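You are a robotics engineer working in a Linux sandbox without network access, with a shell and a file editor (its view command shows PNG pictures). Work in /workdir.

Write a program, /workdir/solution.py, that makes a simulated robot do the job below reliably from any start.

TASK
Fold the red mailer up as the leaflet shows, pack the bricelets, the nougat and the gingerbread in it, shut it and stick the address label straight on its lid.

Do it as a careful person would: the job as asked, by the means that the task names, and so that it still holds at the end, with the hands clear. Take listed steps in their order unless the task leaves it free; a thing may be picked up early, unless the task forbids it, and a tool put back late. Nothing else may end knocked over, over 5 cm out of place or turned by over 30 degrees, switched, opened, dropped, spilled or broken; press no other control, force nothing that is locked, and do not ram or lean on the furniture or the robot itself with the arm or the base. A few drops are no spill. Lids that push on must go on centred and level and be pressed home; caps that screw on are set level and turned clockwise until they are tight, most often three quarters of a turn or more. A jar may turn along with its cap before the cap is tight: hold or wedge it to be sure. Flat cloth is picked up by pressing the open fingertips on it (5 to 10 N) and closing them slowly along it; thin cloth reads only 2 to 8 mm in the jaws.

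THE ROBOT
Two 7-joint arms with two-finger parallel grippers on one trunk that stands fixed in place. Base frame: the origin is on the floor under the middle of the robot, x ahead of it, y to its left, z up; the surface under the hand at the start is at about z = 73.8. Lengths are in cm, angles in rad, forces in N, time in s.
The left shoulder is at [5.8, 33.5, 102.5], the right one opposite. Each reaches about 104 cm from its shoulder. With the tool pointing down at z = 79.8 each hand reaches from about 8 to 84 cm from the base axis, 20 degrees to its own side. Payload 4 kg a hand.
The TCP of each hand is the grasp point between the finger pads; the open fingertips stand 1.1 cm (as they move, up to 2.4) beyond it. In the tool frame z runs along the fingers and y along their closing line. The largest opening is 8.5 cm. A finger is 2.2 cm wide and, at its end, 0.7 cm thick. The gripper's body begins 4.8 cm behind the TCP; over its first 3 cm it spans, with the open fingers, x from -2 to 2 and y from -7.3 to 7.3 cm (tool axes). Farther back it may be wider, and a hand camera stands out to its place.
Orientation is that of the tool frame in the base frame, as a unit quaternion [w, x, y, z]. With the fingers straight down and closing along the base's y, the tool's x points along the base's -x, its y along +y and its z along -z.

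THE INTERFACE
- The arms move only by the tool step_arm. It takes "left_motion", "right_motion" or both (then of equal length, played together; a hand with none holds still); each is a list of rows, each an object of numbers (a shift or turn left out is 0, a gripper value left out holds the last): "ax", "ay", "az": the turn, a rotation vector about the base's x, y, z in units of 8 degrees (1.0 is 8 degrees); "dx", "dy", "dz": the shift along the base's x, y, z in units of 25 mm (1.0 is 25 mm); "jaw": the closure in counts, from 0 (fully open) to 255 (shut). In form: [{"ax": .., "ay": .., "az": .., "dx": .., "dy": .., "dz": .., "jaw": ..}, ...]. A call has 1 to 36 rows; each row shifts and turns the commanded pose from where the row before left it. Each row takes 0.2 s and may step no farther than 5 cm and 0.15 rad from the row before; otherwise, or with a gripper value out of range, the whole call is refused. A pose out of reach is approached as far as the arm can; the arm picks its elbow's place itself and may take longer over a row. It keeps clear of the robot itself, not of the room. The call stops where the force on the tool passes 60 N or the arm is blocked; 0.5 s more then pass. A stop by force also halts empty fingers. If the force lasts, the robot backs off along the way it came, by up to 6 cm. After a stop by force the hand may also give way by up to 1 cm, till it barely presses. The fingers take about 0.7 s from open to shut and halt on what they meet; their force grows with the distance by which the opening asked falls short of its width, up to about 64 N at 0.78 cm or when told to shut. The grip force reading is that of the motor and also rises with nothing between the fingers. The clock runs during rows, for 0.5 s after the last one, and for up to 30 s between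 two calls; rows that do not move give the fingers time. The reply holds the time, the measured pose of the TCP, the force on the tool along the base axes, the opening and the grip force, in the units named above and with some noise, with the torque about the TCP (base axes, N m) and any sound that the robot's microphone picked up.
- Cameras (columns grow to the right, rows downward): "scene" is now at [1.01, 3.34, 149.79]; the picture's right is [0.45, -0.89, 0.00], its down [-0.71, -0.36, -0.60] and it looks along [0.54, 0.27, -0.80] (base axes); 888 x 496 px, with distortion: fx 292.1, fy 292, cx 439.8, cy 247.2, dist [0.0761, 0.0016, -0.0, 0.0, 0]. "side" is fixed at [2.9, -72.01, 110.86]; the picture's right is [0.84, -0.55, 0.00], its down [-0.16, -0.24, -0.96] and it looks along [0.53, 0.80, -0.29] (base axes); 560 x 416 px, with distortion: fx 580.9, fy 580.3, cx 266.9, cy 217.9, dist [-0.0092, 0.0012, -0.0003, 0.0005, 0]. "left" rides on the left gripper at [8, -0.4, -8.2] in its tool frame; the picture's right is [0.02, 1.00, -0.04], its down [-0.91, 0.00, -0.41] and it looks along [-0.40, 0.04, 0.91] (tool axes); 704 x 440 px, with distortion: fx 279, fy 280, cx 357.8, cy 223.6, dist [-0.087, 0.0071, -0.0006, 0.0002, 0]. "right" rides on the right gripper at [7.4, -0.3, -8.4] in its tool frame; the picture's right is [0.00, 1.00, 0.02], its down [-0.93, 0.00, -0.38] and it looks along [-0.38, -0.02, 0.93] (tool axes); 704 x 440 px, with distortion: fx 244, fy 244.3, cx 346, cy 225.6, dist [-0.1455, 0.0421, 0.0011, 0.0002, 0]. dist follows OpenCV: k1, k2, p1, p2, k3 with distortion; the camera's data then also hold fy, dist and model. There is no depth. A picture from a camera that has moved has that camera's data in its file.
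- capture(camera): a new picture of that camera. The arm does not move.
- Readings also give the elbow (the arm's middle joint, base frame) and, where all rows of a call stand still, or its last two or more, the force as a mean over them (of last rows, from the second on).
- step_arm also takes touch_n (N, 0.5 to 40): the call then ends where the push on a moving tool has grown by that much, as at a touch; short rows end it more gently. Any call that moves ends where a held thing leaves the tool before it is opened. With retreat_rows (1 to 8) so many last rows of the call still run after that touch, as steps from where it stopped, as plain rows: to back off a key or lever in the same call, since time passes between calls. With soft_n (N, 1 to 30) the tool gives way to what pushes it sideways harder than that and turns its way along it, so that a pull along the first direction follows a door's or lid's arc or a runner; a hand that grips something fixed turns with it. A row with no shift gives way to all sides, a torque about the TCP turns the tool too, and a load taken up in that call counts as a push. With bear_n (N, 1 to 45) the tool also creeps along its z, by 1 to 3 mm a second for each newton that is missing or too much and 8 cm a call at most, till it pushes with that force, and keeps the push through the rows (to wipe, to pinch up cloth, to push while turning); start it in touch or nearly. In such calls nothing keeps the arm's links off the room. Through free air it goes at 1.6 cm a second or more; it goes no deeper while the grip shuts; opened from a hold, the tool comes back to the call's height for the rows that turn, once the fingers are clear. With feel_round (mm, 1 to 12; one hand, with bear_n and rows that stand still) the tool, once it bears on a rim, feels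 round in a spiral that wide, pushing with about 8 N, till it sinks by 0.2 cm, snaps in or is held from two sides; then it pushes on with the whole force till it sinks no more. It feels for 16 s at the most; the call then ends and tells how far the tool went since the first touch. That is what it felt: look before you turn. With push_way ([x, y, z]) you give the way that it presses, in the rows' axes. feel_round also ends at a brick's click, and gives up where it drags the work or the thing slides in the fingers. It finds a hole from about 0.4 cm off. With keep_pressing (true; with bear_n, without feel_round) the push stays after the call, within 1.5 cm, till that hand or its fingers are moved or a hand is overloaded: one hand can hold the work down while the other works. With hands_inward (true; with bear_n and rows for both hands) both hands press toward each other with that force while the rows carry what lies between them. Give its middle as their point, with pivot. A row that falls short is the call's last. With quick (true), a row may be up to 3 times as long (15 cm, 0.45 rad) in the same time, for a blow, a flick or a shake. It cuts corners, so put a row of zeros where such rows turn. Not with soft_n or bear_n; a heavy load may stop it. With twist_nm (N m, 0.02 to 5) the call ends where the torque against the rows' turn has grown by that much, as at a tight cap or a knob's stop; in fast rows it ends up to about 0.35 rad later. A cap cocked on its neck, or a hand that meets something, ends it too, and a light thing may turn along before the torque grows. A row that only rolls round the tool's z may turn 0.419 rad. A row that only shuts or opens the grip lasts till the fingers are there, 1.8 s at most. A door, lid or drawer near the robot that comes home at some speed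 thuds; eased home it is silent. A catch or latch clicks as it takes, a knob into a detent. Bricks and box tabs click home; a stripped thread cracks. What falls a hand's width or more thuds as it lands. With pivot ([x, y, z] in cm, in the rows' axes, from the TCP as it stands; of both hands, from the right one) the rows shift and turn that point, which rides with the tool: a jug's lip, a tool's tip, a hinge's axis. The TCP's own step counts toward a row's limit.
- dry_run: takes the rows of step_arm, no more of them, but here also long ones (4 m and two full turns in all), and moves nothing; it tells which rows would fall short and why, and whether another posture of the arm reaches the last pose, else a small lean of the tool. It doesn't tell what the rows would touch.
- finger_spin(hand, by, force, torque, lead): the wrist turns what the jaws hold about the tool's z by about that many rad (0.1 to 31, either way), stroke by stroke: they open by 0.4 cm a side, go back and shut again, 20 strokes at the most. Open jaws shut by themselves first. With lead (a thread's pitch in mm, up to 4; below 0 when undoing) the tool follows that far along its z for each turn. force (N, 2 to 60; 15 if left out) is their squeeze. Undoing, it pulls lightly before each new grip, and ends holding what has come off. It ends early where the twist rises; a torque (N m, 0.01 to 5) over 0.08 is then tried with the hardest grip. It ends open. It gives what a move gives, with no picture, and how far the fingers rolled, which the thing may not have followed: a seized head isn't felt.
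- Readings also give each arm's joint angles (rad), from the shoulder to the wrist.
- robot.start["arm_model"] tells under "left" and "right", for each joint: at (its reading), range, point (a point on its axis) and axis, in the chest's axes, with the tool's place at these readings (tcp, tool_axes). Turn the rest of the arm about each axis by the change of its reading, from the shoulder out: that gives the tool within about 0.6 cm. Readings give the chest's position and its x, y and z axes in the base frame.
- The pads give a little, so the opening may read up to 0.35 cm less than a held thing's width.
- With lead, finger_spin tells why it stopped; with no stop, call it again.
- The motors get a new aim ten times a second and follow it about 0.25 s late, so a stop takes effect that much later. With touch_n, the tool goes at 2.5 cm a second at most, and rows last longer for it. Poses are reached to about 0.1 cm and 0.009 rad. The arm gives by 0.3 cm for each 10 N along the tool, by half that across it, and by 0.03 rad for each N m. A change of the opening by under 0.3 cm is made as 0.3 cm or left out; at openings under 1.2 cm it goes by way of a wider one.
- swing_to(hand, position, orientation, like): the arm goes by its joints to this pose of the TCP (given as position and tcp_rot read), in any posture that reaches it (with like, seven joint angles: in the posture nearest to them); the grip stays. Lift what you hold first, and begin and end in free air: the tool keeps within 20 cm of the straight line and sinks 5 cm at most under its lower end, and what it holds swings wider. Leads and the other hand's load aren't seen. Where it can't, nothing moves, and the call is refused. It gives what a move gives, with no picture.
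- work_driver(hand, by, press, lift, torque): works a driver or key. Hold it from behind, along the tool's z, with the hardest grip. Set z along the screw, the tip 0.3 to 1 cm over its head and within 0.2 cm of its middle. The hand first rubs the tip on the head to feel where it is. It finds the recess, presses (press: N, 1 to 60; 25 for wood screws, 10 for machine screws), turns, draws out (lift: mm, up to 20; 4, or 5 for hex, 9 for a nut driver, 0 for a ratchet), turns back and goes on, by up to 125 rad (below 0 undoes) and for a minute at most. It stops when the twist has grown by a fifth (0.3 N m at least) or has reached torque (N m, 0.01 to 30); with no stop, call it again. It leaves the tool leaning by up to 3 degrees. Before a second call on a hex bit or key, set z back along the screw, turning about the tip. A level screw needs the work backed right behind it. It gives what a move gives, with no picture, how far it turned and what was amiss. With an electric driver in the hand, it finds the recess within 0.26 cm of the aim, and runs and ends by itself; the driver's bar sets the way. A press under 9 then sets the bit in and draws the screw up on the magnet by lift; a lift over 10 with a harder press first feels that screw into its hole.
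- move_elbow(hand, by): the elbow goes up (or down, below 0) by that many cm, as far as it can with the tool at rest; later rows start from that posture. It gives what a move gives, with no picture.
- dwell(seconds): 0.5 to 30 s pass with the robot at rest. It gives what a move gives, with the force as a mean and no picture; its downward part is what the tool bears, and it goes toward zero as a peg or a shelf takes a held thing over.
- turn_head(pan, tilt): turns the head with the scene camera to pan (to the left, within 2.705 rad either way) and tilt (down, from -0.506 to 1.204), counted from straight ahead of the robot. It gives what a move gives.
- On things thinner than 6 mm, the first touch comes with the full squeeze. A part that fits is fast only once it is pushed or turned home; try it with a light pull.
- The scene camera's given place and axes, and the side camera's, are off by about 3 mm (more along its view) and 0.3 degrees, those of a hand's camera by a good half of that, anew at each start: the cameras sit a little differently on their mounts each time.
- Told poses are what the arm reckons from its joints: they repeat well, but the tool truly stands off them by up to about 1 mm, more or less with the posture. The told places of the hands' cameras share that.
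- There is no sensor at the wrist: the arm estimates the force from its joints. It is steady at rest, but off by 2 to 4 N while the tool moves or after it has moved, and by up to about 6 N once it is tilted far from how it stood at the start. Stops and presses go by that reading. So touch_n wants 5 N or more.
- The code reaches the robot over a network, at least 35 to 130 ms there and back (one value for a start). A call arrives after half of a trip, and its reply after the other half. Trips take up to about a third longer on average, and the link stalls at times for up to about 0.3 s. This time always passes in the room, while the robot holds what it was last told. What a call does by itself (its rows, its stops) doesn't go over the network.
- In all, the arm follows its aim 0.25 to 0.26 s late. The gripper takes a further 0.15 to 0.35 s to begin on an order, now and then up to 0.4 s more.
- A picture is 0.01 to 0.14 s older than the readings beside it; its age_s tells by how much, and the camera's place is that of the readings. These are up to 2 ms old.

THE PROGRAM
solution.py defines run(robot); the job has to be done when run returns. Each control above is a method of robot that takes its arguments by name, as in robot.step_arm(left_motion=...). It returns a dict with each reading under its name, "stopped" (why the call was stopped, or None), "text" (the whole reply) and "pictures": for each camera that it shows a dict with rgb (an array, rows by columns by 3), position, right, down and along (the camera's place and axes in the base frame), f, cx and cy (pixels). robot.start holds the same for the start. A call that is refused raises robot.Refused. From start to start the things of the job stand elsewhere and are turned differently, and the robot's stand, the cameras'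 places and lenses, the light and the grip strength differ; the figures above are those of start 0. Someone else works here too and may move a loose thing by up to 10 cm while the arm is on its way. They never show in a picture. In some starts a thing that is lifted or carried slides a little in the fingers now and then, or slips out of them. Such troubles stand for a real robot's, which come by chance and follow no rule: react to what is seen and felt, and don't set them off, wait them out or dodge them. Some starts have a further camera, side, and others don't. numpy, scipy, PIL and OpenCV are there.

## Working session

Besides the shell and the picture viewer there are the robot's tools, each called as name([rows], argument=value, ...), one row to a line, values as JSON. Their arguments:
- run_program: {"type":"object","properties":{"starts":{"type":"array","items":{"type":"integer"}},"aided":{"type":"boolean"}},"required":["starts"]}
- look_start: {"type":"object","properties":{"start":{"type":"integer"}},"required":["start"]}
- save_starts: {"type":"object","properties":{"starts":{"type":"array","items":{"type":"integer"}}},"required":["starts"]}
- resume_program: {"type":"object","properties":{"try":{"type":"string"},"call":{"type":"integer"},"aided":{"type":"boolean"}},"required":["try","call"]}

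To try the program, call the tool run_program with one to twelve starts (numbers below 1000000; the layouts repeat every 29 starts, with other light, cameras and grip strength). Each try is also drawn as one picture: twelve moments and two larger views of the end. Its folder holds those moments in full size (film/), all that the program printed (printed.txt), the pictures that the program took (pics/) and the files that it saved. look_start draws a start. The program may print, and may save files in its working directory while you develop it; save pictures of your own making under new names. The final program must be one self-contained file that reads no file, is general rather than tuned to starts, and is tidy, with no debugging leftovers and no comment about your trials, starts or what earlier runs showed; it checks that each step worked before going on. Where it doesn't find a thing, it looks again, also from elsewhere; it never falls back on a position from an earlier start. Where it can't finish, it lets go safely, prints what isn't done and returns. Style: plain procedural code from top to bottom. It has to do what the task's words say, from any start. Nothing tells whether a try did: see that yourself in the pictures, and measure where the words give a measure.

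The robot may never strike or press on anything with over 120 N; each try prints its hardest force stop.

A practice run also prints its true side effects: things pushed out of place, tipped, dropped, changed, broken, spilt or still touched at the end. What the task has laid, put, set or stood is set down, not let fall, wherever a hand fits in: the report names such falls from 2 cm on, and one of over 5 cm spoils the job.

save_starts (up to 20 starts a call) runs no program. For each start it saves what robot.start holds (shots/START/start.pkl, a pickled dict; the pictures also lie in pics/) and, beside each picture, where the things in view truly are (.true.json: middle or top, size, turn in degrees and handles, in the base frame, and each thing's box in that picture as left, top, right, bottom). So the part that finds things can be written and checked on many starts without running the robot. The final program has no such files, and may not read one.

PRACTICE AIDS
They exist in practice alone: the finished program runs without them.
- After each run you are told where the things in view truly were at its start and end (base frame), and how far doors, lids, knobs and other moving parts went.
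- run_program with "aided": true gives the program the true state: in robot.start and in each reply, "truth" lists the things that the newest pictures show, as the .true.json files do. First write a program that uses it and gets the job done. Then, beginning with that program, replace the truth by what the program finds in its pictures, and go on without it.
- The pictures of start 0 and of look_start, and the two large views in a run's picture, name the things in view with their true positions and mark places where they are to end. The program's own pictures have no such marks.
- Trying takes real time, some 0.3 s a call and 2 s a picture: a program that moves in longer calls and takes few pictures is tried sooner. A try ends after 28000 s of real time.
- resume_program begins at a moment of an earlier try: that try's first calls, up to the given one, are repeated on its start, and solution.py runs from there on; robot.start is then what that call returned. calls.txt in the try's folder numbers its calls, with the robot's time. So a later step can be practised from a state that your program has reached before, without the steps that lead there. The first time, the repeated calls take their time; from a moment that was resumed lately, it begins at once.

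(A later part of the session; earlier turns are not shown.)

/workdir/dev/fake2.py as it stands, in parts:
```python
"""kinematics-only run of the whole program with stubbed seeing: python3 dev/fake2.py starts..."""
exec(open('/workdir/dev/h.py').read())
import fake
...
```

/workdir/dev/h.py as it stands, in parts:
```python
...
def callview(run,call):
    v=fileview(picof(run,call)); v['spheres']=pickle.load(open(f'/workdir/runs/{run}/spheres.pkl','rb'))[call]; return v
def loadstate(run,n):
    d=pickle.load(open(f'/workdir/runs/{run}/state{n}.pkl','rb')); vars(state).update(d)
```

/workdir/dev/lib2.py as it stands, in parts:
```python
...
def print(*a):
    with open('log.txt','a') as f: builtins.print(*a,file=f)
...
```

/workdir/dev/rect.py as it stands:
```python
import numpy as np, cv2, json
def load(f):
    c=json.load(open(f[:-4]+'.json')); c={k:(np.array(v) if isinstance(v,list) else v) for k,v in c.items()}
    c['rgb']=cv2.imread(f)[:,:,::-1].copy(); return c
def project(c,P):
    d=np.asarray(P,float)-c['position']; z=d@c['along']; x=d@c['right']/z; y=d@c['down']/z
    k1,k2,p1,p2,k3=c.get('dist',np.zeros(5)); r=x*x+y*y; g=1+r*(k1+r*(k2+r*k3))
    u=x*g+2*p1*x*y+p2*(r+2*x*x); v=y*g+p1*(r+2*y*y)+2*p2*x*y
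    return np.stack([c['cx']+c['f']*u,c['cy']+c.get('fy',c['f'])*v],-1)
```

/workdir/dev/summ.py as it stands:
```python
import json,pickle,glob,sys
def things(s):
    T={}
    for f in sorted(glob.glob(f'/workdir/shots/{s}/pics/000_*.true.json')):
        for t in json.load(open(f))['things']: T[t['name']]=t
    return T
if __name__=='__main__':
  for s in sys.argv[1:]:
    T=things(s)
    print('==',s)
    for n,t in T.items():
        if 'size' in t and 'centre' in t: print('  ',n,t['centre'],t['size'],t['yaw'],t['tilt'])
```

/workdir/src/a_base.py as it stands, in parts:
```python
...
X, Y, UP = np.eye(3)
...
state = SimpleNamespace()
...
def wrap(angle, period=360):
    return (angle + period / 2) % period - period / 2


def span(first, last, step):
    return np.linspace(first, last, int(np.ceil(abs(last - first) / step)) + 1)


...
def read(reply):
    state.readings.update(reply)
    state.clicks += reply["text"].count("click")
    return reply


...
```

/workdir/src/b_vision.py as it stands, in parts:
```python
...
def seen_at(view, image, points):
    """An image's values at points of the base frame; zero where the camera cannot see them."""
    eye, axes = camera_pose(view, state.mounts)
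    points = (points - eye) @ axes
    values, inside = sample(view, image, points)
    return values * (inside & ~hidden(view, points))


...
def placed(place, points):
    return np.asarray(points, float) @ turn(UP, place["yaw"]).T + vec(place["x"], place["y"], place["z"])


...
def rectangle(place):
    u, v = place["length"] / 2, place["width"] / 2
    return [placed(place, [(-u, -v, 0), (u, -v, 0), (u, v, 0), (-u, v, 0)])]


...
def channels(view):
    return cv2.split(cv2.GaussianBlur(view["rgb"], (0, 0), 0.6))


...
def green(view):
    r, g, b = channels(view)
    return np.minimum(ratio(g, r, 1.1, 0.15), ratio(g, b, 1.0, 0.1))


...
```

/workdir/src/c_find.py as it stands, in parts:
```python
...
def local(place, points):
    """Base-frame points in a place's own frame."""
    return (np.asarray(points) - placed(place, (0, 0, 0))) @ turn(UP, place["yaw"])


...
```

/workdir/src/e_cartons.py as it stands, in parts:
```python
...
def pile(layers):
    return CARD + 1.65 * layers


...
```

```bash
cd /workdir && dev/lg 059 13 8 | tail -14; grep -n capture runs/059_start13/calls.txt | tail -10
```

```text
#227 lay_in:907 R(-0.0 -2.0 12.1) g2.55/0.1 F(1 2 0) | (0.0 0.1 0.2) 0 bw=89 fw=89 liw=91 lwt=88 riw=92 rwt=88
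#228 lay_in:908 R(5.9 -2.0 11.9) g8.50/0.0 F(0 0 1) | (0.0 0.1 0.2) 0 bw=89 fw=89 rbe=90 rfe=90 riw=92 row=90 rwt=88
#230 pack:929 R(26.0 -2.0 12.0) g8.50/0.0 F(0 2 0) | (0.0 0.1 0.2) 0 bw=89 fw=89 rbe=90 rfe=90 riw=92 row=90 rwt=88
#231 find_again:795 R(27.2 -3.3 30.9) g8.50/0.1 F(0 -1 0) | (0.0 0.1 0.2) 0 lwt=88 rbe=90 rfe=90 riw=92 row=90 rwt=88
=nougat x=54.07 y=-2.78 z=74.83 length=11.1 width=4.11 yaw=91.3 | err (0.8 -0.2 -1.2) 1.3 [11.6, 4.0, 1.7] t0
#233 look_round:647 L(-32.8 -2.9 30.9) g8.50/0.1 F(0 1 2) R(27.2 -3.3 30.9) g8.50/0.1 F(0 -1 0) | (0.0 0.1 0.2) 0 lwt=88 rbe=90 rfe=90 riw=92 row=90 rwt=88
#235 look_round:650 L(-32.8 -2.9 30.9) g8.50/0.0 F(0 1 2) R(27.2 -3.3 30.9) g8.50/0.1 F(1 -1 0) | (0.0 0.1 0.2) 0 lwt=88 rbe=90 rfe=90 riw=92 row=90 rwt=88
=nougat x=54.07 y=-2.61 z=74.83 length=11.1 width=4.20 yaw=89.5 
#236 look_round:647 L(-32.8 -2.9 30.9) g8.50/0.1 F(0 1 2) R(27.2 -3.3 30.9) g8.50/0.1 F(0 -1 0) | (0.0 0.1 0.2) 0 lwt=88 rbe=90 rfe=90 riw=92 row=90 rwt=88
#238 look_round:650 L(-32.8 -2.9 30.9) g8.50/0.1 F(0 1 2) R(27.2 -3.3 30.9) g8.50/0.0 F(0 0 0) | (0.0 0.1 0.2) 0 lwt=88 rbe=90 rfe=90 riw=92 row=90 rwt=88
=nougat x=54.13 y=-2.65 z=74.83 length=11.1 width=4.25 yaw=90.3 
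=nougat x=53.79 y=-4.33 z=74.83 length=11.4 width=4.01 yaw=91.2 | err (0.5 -1.7 -1.2) 1.2 [11.6, 4.0, 1.7] t0
=nougat x=15.00 y=-70.00 z=74.83 length=11.5 width=4.00 | err (-38.3 -67.4 -1.2) -90.0 [11.6, 4.0, 1.7] t0
<run_path>.Trouble: the nougat is not in sight
208:208 408.6 s capture
212:212 413.0 s capture
214:214 414.8 s capture
219:219 426.1 s capture
229:229 439.0 s capture
232:232 444.0 s capture
234:234 445.5 s capture
237:237 448.4 s capture
239:239 450.0 s capture
240:240 450.2 s capture
```

```bash
cd /workdir && awk '{printf "%s %s L", $1,$2; for(i=3;i<=9;i++) printf " %.2f",$i; print ""}' runs/059_start17/joints.txt | sed -n 8,70p
```

```text
15 calibrate L 0.42 0.58 -0.39 1.72 0.26 0.90 -0.67
16 calibrate L 0.47 0.73 -0.31 1.79 0.33 0.67 -0.72
17 calibrate L 0.49 0.78 -0.29 1.81 0.35 0.62 -0.73
18 calibrate L -0.64 0.60 -1.26 1.41 0.57 1.54 2.56
27 slide_blank L -0.10 0.48 -0.73 2.09 0.54 0.79 0.84
28 slide_blank L 0.06 0.64 -0.54 2.17 0.76 0.56 0.63
30 slide_blank L 0.08 0.66 -0.51 2.18 0.79 0.53 0.61
31 slide_blank L 0.30 0.63 -0.45 2.20 0.69 0.50 0.27
32 slide_blank L 0.29 0.62 -0.45 2.22 0.69 0.49 0.28
33 slide_blank L 0.08 0.43 -0.70 2.13 0.46 0.78 0.49
35 slide_blank L 0.23 0.56 -0.23 1.76 0.16 0.83 -0.56
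36 slide_blank L 0.26 0.70 -0.18 1.83 0.20 0.62 -0.59
38 slide_blank L 0.27 0.72 -0.17 1.84 0.20 0.59 -0.59
39 slide_blank L 0.31 0.67 -0.17 1.97 0.21 0.50 -0.62
40 slide_blank L 0.30 0.67 -0.17 1.95 0.21 0.53 -0.61
41 slide_blank L 0.24 0.50 -0.26 1.87 0.17 0.78 -0.57
43 press_floor L 0.24 0.50 -0.26 1.87 0.17 0.78 -0.57
45 press L 0.24 0.50 -0.26 1.87 0.17 0.78 -0.57
46 press L 0.24 0.50 -0.26 1.87 0.17 0.78 -0.57
47 press L 0.24 0.50 -0.26 1.87 0.17 0.78 -0.57
48 hook_front L -1.86 -0.71 -3.04 2.52 -0.64 -0.36 2.55
49 hook_front L -1.90 -0.50 -2.69 2.35 -0.38 0.05 2.64
50 hook_front L -1.14 -0.39 -2.09 2.38 -0.35 0.31 2.42
51 pinch_front L -2.15 -0.59 -2.48 2.41 -1.54 0.73 2.57
52 pinch_front L -2.18 -0.57 -2.44 2.36 -1.44 0.76 2.52
53 pinch_front L -2.18 -0.57 -2.44 2.36 -1.44 0.76 2.52
54 crease_back L -2.17 -0.57 -2.44 2.36 -1.43 0.76 2.50
55 crease_back L -2.18 -0.57 -2.44 2.35 -1.43 0.77 2.51
56 crease_back L -2.18 -0.57 -2.44 2.35 -1.42 0.77 2.50
57 press L -2.18 -0.57 -2.44 2.36 -1.43 0.77 2.51
58 press L -2.18 -0.57 -2.44 2.36 -1.43 0.77 2.51
59 press L -2.18 -0.57 -2.44 2.36 -1.43 0.77 2.51
60 press L -2.18 -0.57 -2.44 2.36 -1.43 0.77 2.51
61 crease_back L -2.68 -1.05 -2.48 1.02 -0.97 1.72 1.65
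62 crease_back L -2.24 -0.48 -2.32 1.88 -0.91 1.08 1.95
63 crease_back L -2.24 -0.48 -2.32 1.88 -0.91 1.08 1.95
64 crease_back L -2.19 -0.57 -2.46 2.34 -1.41 0.76 2.48
66 crease_back L -2.40 -0.78 -2.43 1.85 -1.18 1.00 2.22
68 set_back L -2.39 -0.78 -2.43 1.85 -1.19 1.00 2.22
69 press L -2.39 -0.78 -2.43 1.85 -1.19 1.00 2.22
70 press L -2.39 -0.78 -2.43 1.85 -1.19 1.00 2.22
71 press L -2.39 -0.78 -2.43 1.85 -1.19 1.00 2.22
72 leave_front L -2.39 -0.78 -2.43 1.85 -1.19 1.00 2.23
73 leave_front L -2.39 -0.63 -2.33 1.81 -1.01 1.12 2.10
74 set_back L -3.06 -0.54 -2.96 1.85 -0.81 1.00 3.06
75 let_go L -3.06 -0.54 -2.96 1.85 -0.81 1.00 3.06
76 let_go L -2.77 -0.43 -2.54 1.69 -0.81 1.33 2.95
77 let_go L -2.77 -0.43 -2.54 1.69 -0.81 1.33 2.95
78 let_go L -2.77 -0.43 -2.54 1.69 -0.81 1.33 2.95
```

```bash
cd /workdir && cat > /tmp/a.py <<'E'
exec(open('/workdir/dev/h.py').read())
loadstate('059_start13',8)
v=callview('059_start13',229)
col=green(v)
im=np.hstack([v['rgb'].astype(np.uint8),np.repeat(((col+1)*127).astype(np.uint8)[...,None],3,2)])
v2=callview('059_start13',232)
cv2.imwrite('/tmp/a.png',im[:,:,::-1])
grid = np.stack(np.meshgrid(span(-7, 7, 0.25), span(-4, 4, 0.25), [pile(2)]), -1)
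s=seen_at(v,col,placed(state.box,grid)); print((s>0).mean(),(s!=0).mean())
E
python3 /tmp/a.py
```

```text
0.01648059542796385 0.9952153110047847
```

View /tmp/a.png

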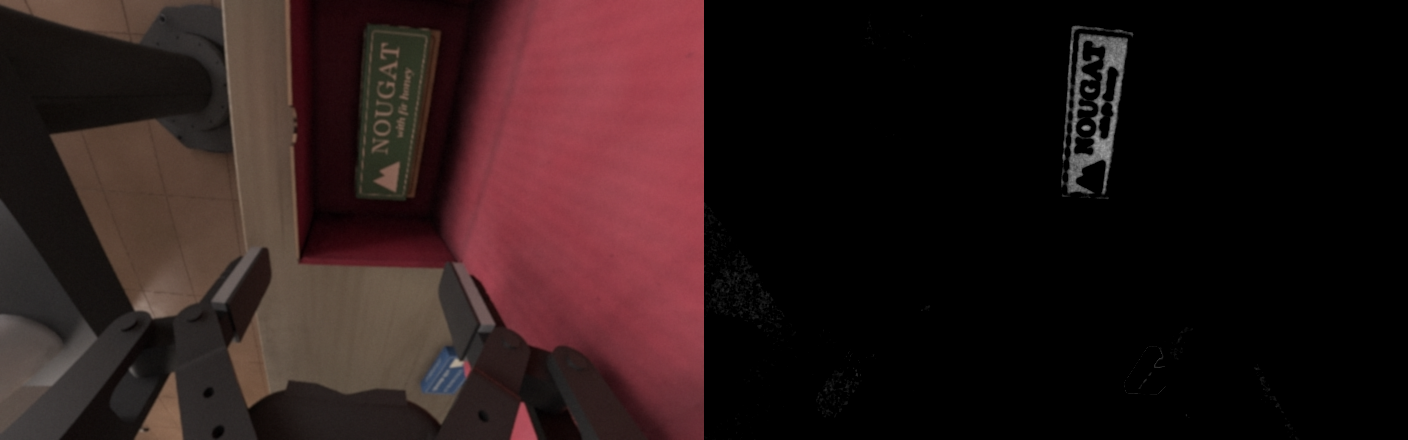

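```bash
cd /workdir && cat > dev/col2.py <<'E'
"""colour margins in the right camera at the first look at each carton"""
exec(open('/workdir/dev/h.py').read())
import re,os
for d in sorted(glob.glob('/workdir/runs/05[0489]_*')):
    run=d.split('/')[-1]; L=open(d+'/log.txt').read().split('\n'); out=[]
    try: loadstate(run,2)
    except: continue
    for name in ('nougat','gingerbread'):
        for i,l in enumerate(L):
            if l.startswith('='+name) and ' pick:' in L[i-1]:
                call=int(L[i-1].split()[0][1:])+1; p={k:float(v) for k,v in re.findall(r'(\w+)=(-?[\d.]+)',l)}; p.setdefault('yaw',0)
                try: v=callview(run,call)
                except Exception as e: break
                a,b,c,e=rectangle({**p,'length':p['length']-0.6,'width':p['width']-0.6})[0]; G=np.linspace(np.linspace(a,b,40),np.linspace(e,c,40),20).reshape(-1,3)
                C=rectangle({**p,'length':p['length']+3,'width':p['width']+3})[0]; O=np.linspace(C,np.roll(C,1,0),20).reshape(-1,3)
                ch=channels(v); I=np.array([seen_at(v,k,G) for k in ch])+3; T=np.array([seen_at(v,k,O) for k in ch])+3
                f=(lambda X:(X[1]/X[0],X[1]/X[2])) if name=='nougat' else (lambda X:(X[2]/X[0],X[2]/X[1]))
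                body=np.median(v['rgb'][410:438,300:400].reshape(-1,3),0)+3
                out.append(f"{name[0]} in {np.percentile(f(I)[0],70):.2f} {np.percentile(f(I)[1],70):.2f} tab {np.median(f(T)[0]):.2f} {np.median(f(T)[1]):.2f} body {f(body)[0]:.2f} fit {p.get('fit',0):.2f}")
                break
    print(run,' | '.join(out))
E
python3 dev/col2.py
```

```text
050_start2 n in 1.49 1.70 tab 0.80 1.29 body 0.93 fit 1.00 | g in 1.59 1.23 tab 0.63 0.78 body 0.61 fit 1.00
050_start5 n in 1.49 1.65 tab 0.83 1.30 body 0.86 fit 1.00
050_start6 n in 1.37 1.42 tab 0.87 1.49 body 0.78 fit 1.00 | g in 1.84 1.36 tab 0.60 0.69 body 0.61 fit 1.00
050_start7 n in 1.34 1.48 tab 0.86 1.35 body 0.88 fit 1.00 | g in 1.83 1.37 tab 0.64 0.74 body 0.70 fit 1.00
050_start8 n in 1.34 1.45 tab 0.87 1.62 body 0.97 fit 1.00
050_start9 n in 1.46 1.42 tab 0.94 1.36 body 0.93 fit 1.00 | g in 1.72 1.25 tab 0.70 0.74 body 0.77 fit 1.00
054_start31 n in 1.42 1.46 tab 0.96 1.42 body 0.92 fit 1.00 | g in 1.63 1.27 tab 0.67 0.70 body 0.77 fit 1.00
054_start32 n in 1.25 1.34 tab 0.74 1.23 body 0.72 fit 1.00 | g in 1.76 1.47 tab 0.62 0.83 body 0.70 fit 1.00
054_start34 n in 1.29 1.46 tab 0.83 1.34 body 0.90 fit 1.00 | g in 1.74 1.27 tab 0.61 0.74 body 0.71 fit 1.00
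054_start35 n in 1.36 1.31 tab 0.78 1.26 body 0.87 fit 1.00 | g in 1.82 1.42 tab 0.63 0.80 body 0.74 fit 1.00
054_start36 n in 1.48 1.62 tab 0.84 1.49 body 0.87 fit 1.00 | g in 1.72 1.37 tab 0.58 0.69 body 0.73 fit 1.00
054_start37 
054_start39 n in 1.26 1.35 tab 0.89 1.34 body 0.88 fit 1.00 | g in 1.59 1.27 tab 0.67 0.76 body 0.64 fit 1.00
054_start40 n in 1.40 1.38 tab 0.90 1.21 body 0.40 fit 1.00 | g in 1.85 1.45 tab 0.74 0.83 body 0.81 fit 1.00
058_start58 n in 1.38 1.47 tab 0.77 1.20 body 0.79 fit 1.00 | g in 1.74 1.32 tab 0.64 0.84 body 0.67 fit 1.00
058_start59 n in 1.36 1.52 tab 0.82 1.34 body 0.88 fit 1.00 | g in 1.55 1.18 tab 0.62 0.75 body 0.66 fit 1.00
058_start60 n in 1.49 1.44 tab 0.87 1.19 body 0.94 fit 1.00 | g in 1.97 1.48 tab 0.73 0.85 body 0.79 fit 1.00
058_start62 n in 1.24 1.50 tab 0.83 1.46 body 0.79 fit 1.00 | g in 1.43 1.24 tab 0.56 0.69 body 0.66 fit 1.00
058_start66 n in 1.28 1.23 tab 0.85 1.27 body 0.85 fit 1.00 | g in 1.94 1.55 tab 0.67 0.79 body 0.84 fit 1.00
058_start67 g in 1.72 1.42 tab 0.65 0.79 body 0.74 fit 1.00
058_start69 n in 1.34 1.43 tab 0.92 1.34 body 0.93 fit 1.00 | g in 1.54 1.16 tab 0.69 0.75 body 0.69 fit 1.00
059_start12 n in 1.38 1.52 tab 0.82 1.32 body 0.89 fit 1.00 | g in 1.77 1.41 tab 0.61 0.75 body 0.71 fit 1.00
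059_start13 n in 1.32 1.36 tab 0.86 1.19 body 0.89 fit 1.00
059_start14 g in 1.99 1.38 tab 0.79 0.81 body 0.97 fit 1.00
059_start15 n in 1.36 1.39 tab 0.87 1.32 body 0.81 fit 1.00 | g in 1.95 1.37 tab 0.67 0.77 body 0.72 fit 1.00
059_start17 
059_start18 n in 1.39 1.28 tab 0.90 1.16 body 0.89 fit 1.00 | g in 1.99 1.39 tab 0.78 0.86 body 0.44 fit 1.00
059_start67 n in 1.33 1.36 tab 0.83 1.27 body 0.88 fit 1.00 | g in 1.72 1.42 tab 0.65 0.79 body 0.74 fit 1.00
```

```bash
cd /workdir && nproc && free -g | head -2 && which gcc cc; python3 -c "import numba" 2>&1; cat > /tmp/a.py <<'E'
exec(open('/workdir/dev/h.py').read())
import os
seen={}
for d in sorted(glob.glob('/workdir/runs/0[45]*')):
    if os.path.exists(d+'/state1.pkl'):
        s=pickle.load(open(d+'/state1.pkl','rb'))
        if 'cartons' in s and 'edge' in s: seen[int(d.split('start')[-1])%29]=(d,s)
W={}
for k,(d,s) in sorted(seen.items()):
    e=s['edge']; f=lambda p:'(%5.1f %4.1f %4.0f)'%(*local(e,placed(p,(0,0,0)))[:2],wrap(p['yaw']-e['yaw']))
    print(k,d[14:],'edge %.1f %.1f %.1f z %.1f'%(e['x'],e['y'],e['yaw']+90,e['z']),'box',f(s['box']),'lab',f(s['label']),*[f(c) for c in s['cartons'].values()])
    W[k]={n:s[n] for n in ('edge','box','label','cartons','table')}
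pickle.dump(W,open('/workdir/dev/worlds.pkl','wb'))
E
python3 /tmp/a.py
```

```text
2
               total        used        free      shared  buff/cache   available
Mem:               3           0           3           0           0           3
Traceback (most recent call last):
  File "<string>", line 1, in <module>
    import numba
ModuleNotFoundError: No module named 'numba'
0 058_start58 edge 26.0 9.5 4.0 z 73.7 box (  0.0 15.4   -0) lab (-28.7 23.3   22) ( 31.8  6.5 -167) ( 36.2 17.9  142) ( 32.3 29.0  142)
1 058_start59 edge 36.8 0.7 4.0 z 74.1 box ( -0.0 14.1    9) lab (-31.9 20.7  -28) ( 38.2  6.9  135) ( 31.5 17.2 -143) ( 28.0 30.8   87)
2 058_start60 edge 36.9 -10.6 6.0 z 74.9 box ( -0.0 12.4  -25) lab (-42.7 13.9  -14) ( 21.1  3.4   85) ( 26.9 19.7 -172) ( 29.7 29.6  136)
3 054_start32 edge 29.4 4.5 4.5 z 73.9 box (  0.0 14.2   10) lab (-37.6 22.3    6) ( 29.2  4.8  170) ( 32.8 21.3  145) ( 24.8 30.4 -152)
4 058_start62 edge 26.3 -3.3 -5.0 z 74.6 box (  0.0 15.2  -25) lab (-34.5 22.1   13) ( 35.3  6.4 -131) ( 30.8 15.8 -170) ( 29.5 26.9 -114)
5 054_start34 edge 33.3 5.0 3.5 z 73.5 box ( -0.0 12.6   23) lab (-32.9 19.3   -1) ( 38.3  8.6  145) ( 33.0 18.7 -167) ( 36.3 27.3  153)
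6 054_start35 edge 44.7 2.1 -4.0 z 74.8 box (  0.0 13.4    1) lab (-34.7 20.0   34) ( 33.9  7.2  173) ( 37.4 15.3  165) ( 36.9 30.9   95)
7 054_start36 edge 39.1 4.6 3.5 z 73.0 box (  0.0 14.2  -27) lab (-34.4 23.5   -6) ( 38.7  8.5 -132) ( 34.0 18.9 -180) ( 30.8 28.2 -169)
8 058_start66 edge 28.0 -9.6 5.0 z 75.0 box (  0.0 14.7    5) lab (-38.4 15.0   27) ( 33.4  7.0  162) ( 34.9 14.6 -179) ( 30.8 27.5 -153)
9 059_start67 edge 41.4 -1.9 -6.5 z 73.7 box ( -0.0 17.1   32) lab (-34.0 11.1    1) ( 36.7 10.8 -168) ( 36.8 21.4  173) ( 29.6 28.9 -149)
10 054_start39 edge 43.7 7.6 3.5 z 74.4 box (  0.0 12.9  -44) lab (-28.5 14.3   -2) ( 45.8  7.4  175) ( 40.2 16.5  171) ( 43.9 29.4 -162)
11 058_start69 edge 28.0 -0.0 3.5 z 73.2 box ( -0.0 12.9   44) lab (-36.4 11.8   18) ( 37.7  6.7   99) ( 33.5 16.9  180) ( 31.3 27.9 -104)
12 059_start12 edge 43.9 -10.1 2.0 z 74.0 box (  0.0 14.2   19) lab (-40.2 10.5   -8) ( 36.6  7.9  138) ( 30.5 21.2 -168) ( 28.0 31.2  150)
13 059_start13 edge 40.2 -1.2 -1.5 z 73.2 box (  0.0 13.4   -9) lab (-34.9 22.1   23) ( 39.0  6.7  168) ( 38.6 18.4 -170) ( 35.8 28.0  173)
14 059_start14 edge 33.8 -12.9 -7.0 z 74.6 box ( -0.0 14.9   26) lab (-37.6 14.8   17) ( 33.7  9.7  140) ( 33.5 21.3 -174) ( 26.7 28.3  169)
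15 059_start15 edge 36.0 -9.3 -6.0 z 73.4 box ( -0.0 13.7  -22) lab (-38.9 12.3  -20) ( 42.4  8.3  -95) ( 32.6 16.9 -169) ( 40.3 27.0 -148)
16 059_start16 edge 34.5 6.7 4.0 z 73.0 box ( -0.0 12.1   10) lab (-36.2 14.4  -10) ( 32.7  8.9 -126) ( 40.3 19.1 -172) ( 36.9 29.3 -109)
17 059_start17 edge 28.0 2.7 -0.5 z 74.8 box (  0.0 12.6  -14) lab (-34.1 22.0   -7) ( 39.1 11.0  156) ( 40.7 19.9  167) ( 38.9 30.0  116)
18 059_start18 edge 26.8 6.5 0.0 z 74.6 box ( -0.0 12.4   18) lab (-33.8 17.2  -18) ( 39.0  7.0  159) ( 42.7 19.1 -159) ( 33.6 30.0 -159)which: no gcc in (/usr/local/sbin:/usr/local/bin:/usr/sbin:/usr/bin:/sbin:/bin)
which: no cc in (/usr/local/sbin:/usr/local/bin:/usr/sbin:/usr/bin:/sbin:/bin)
```

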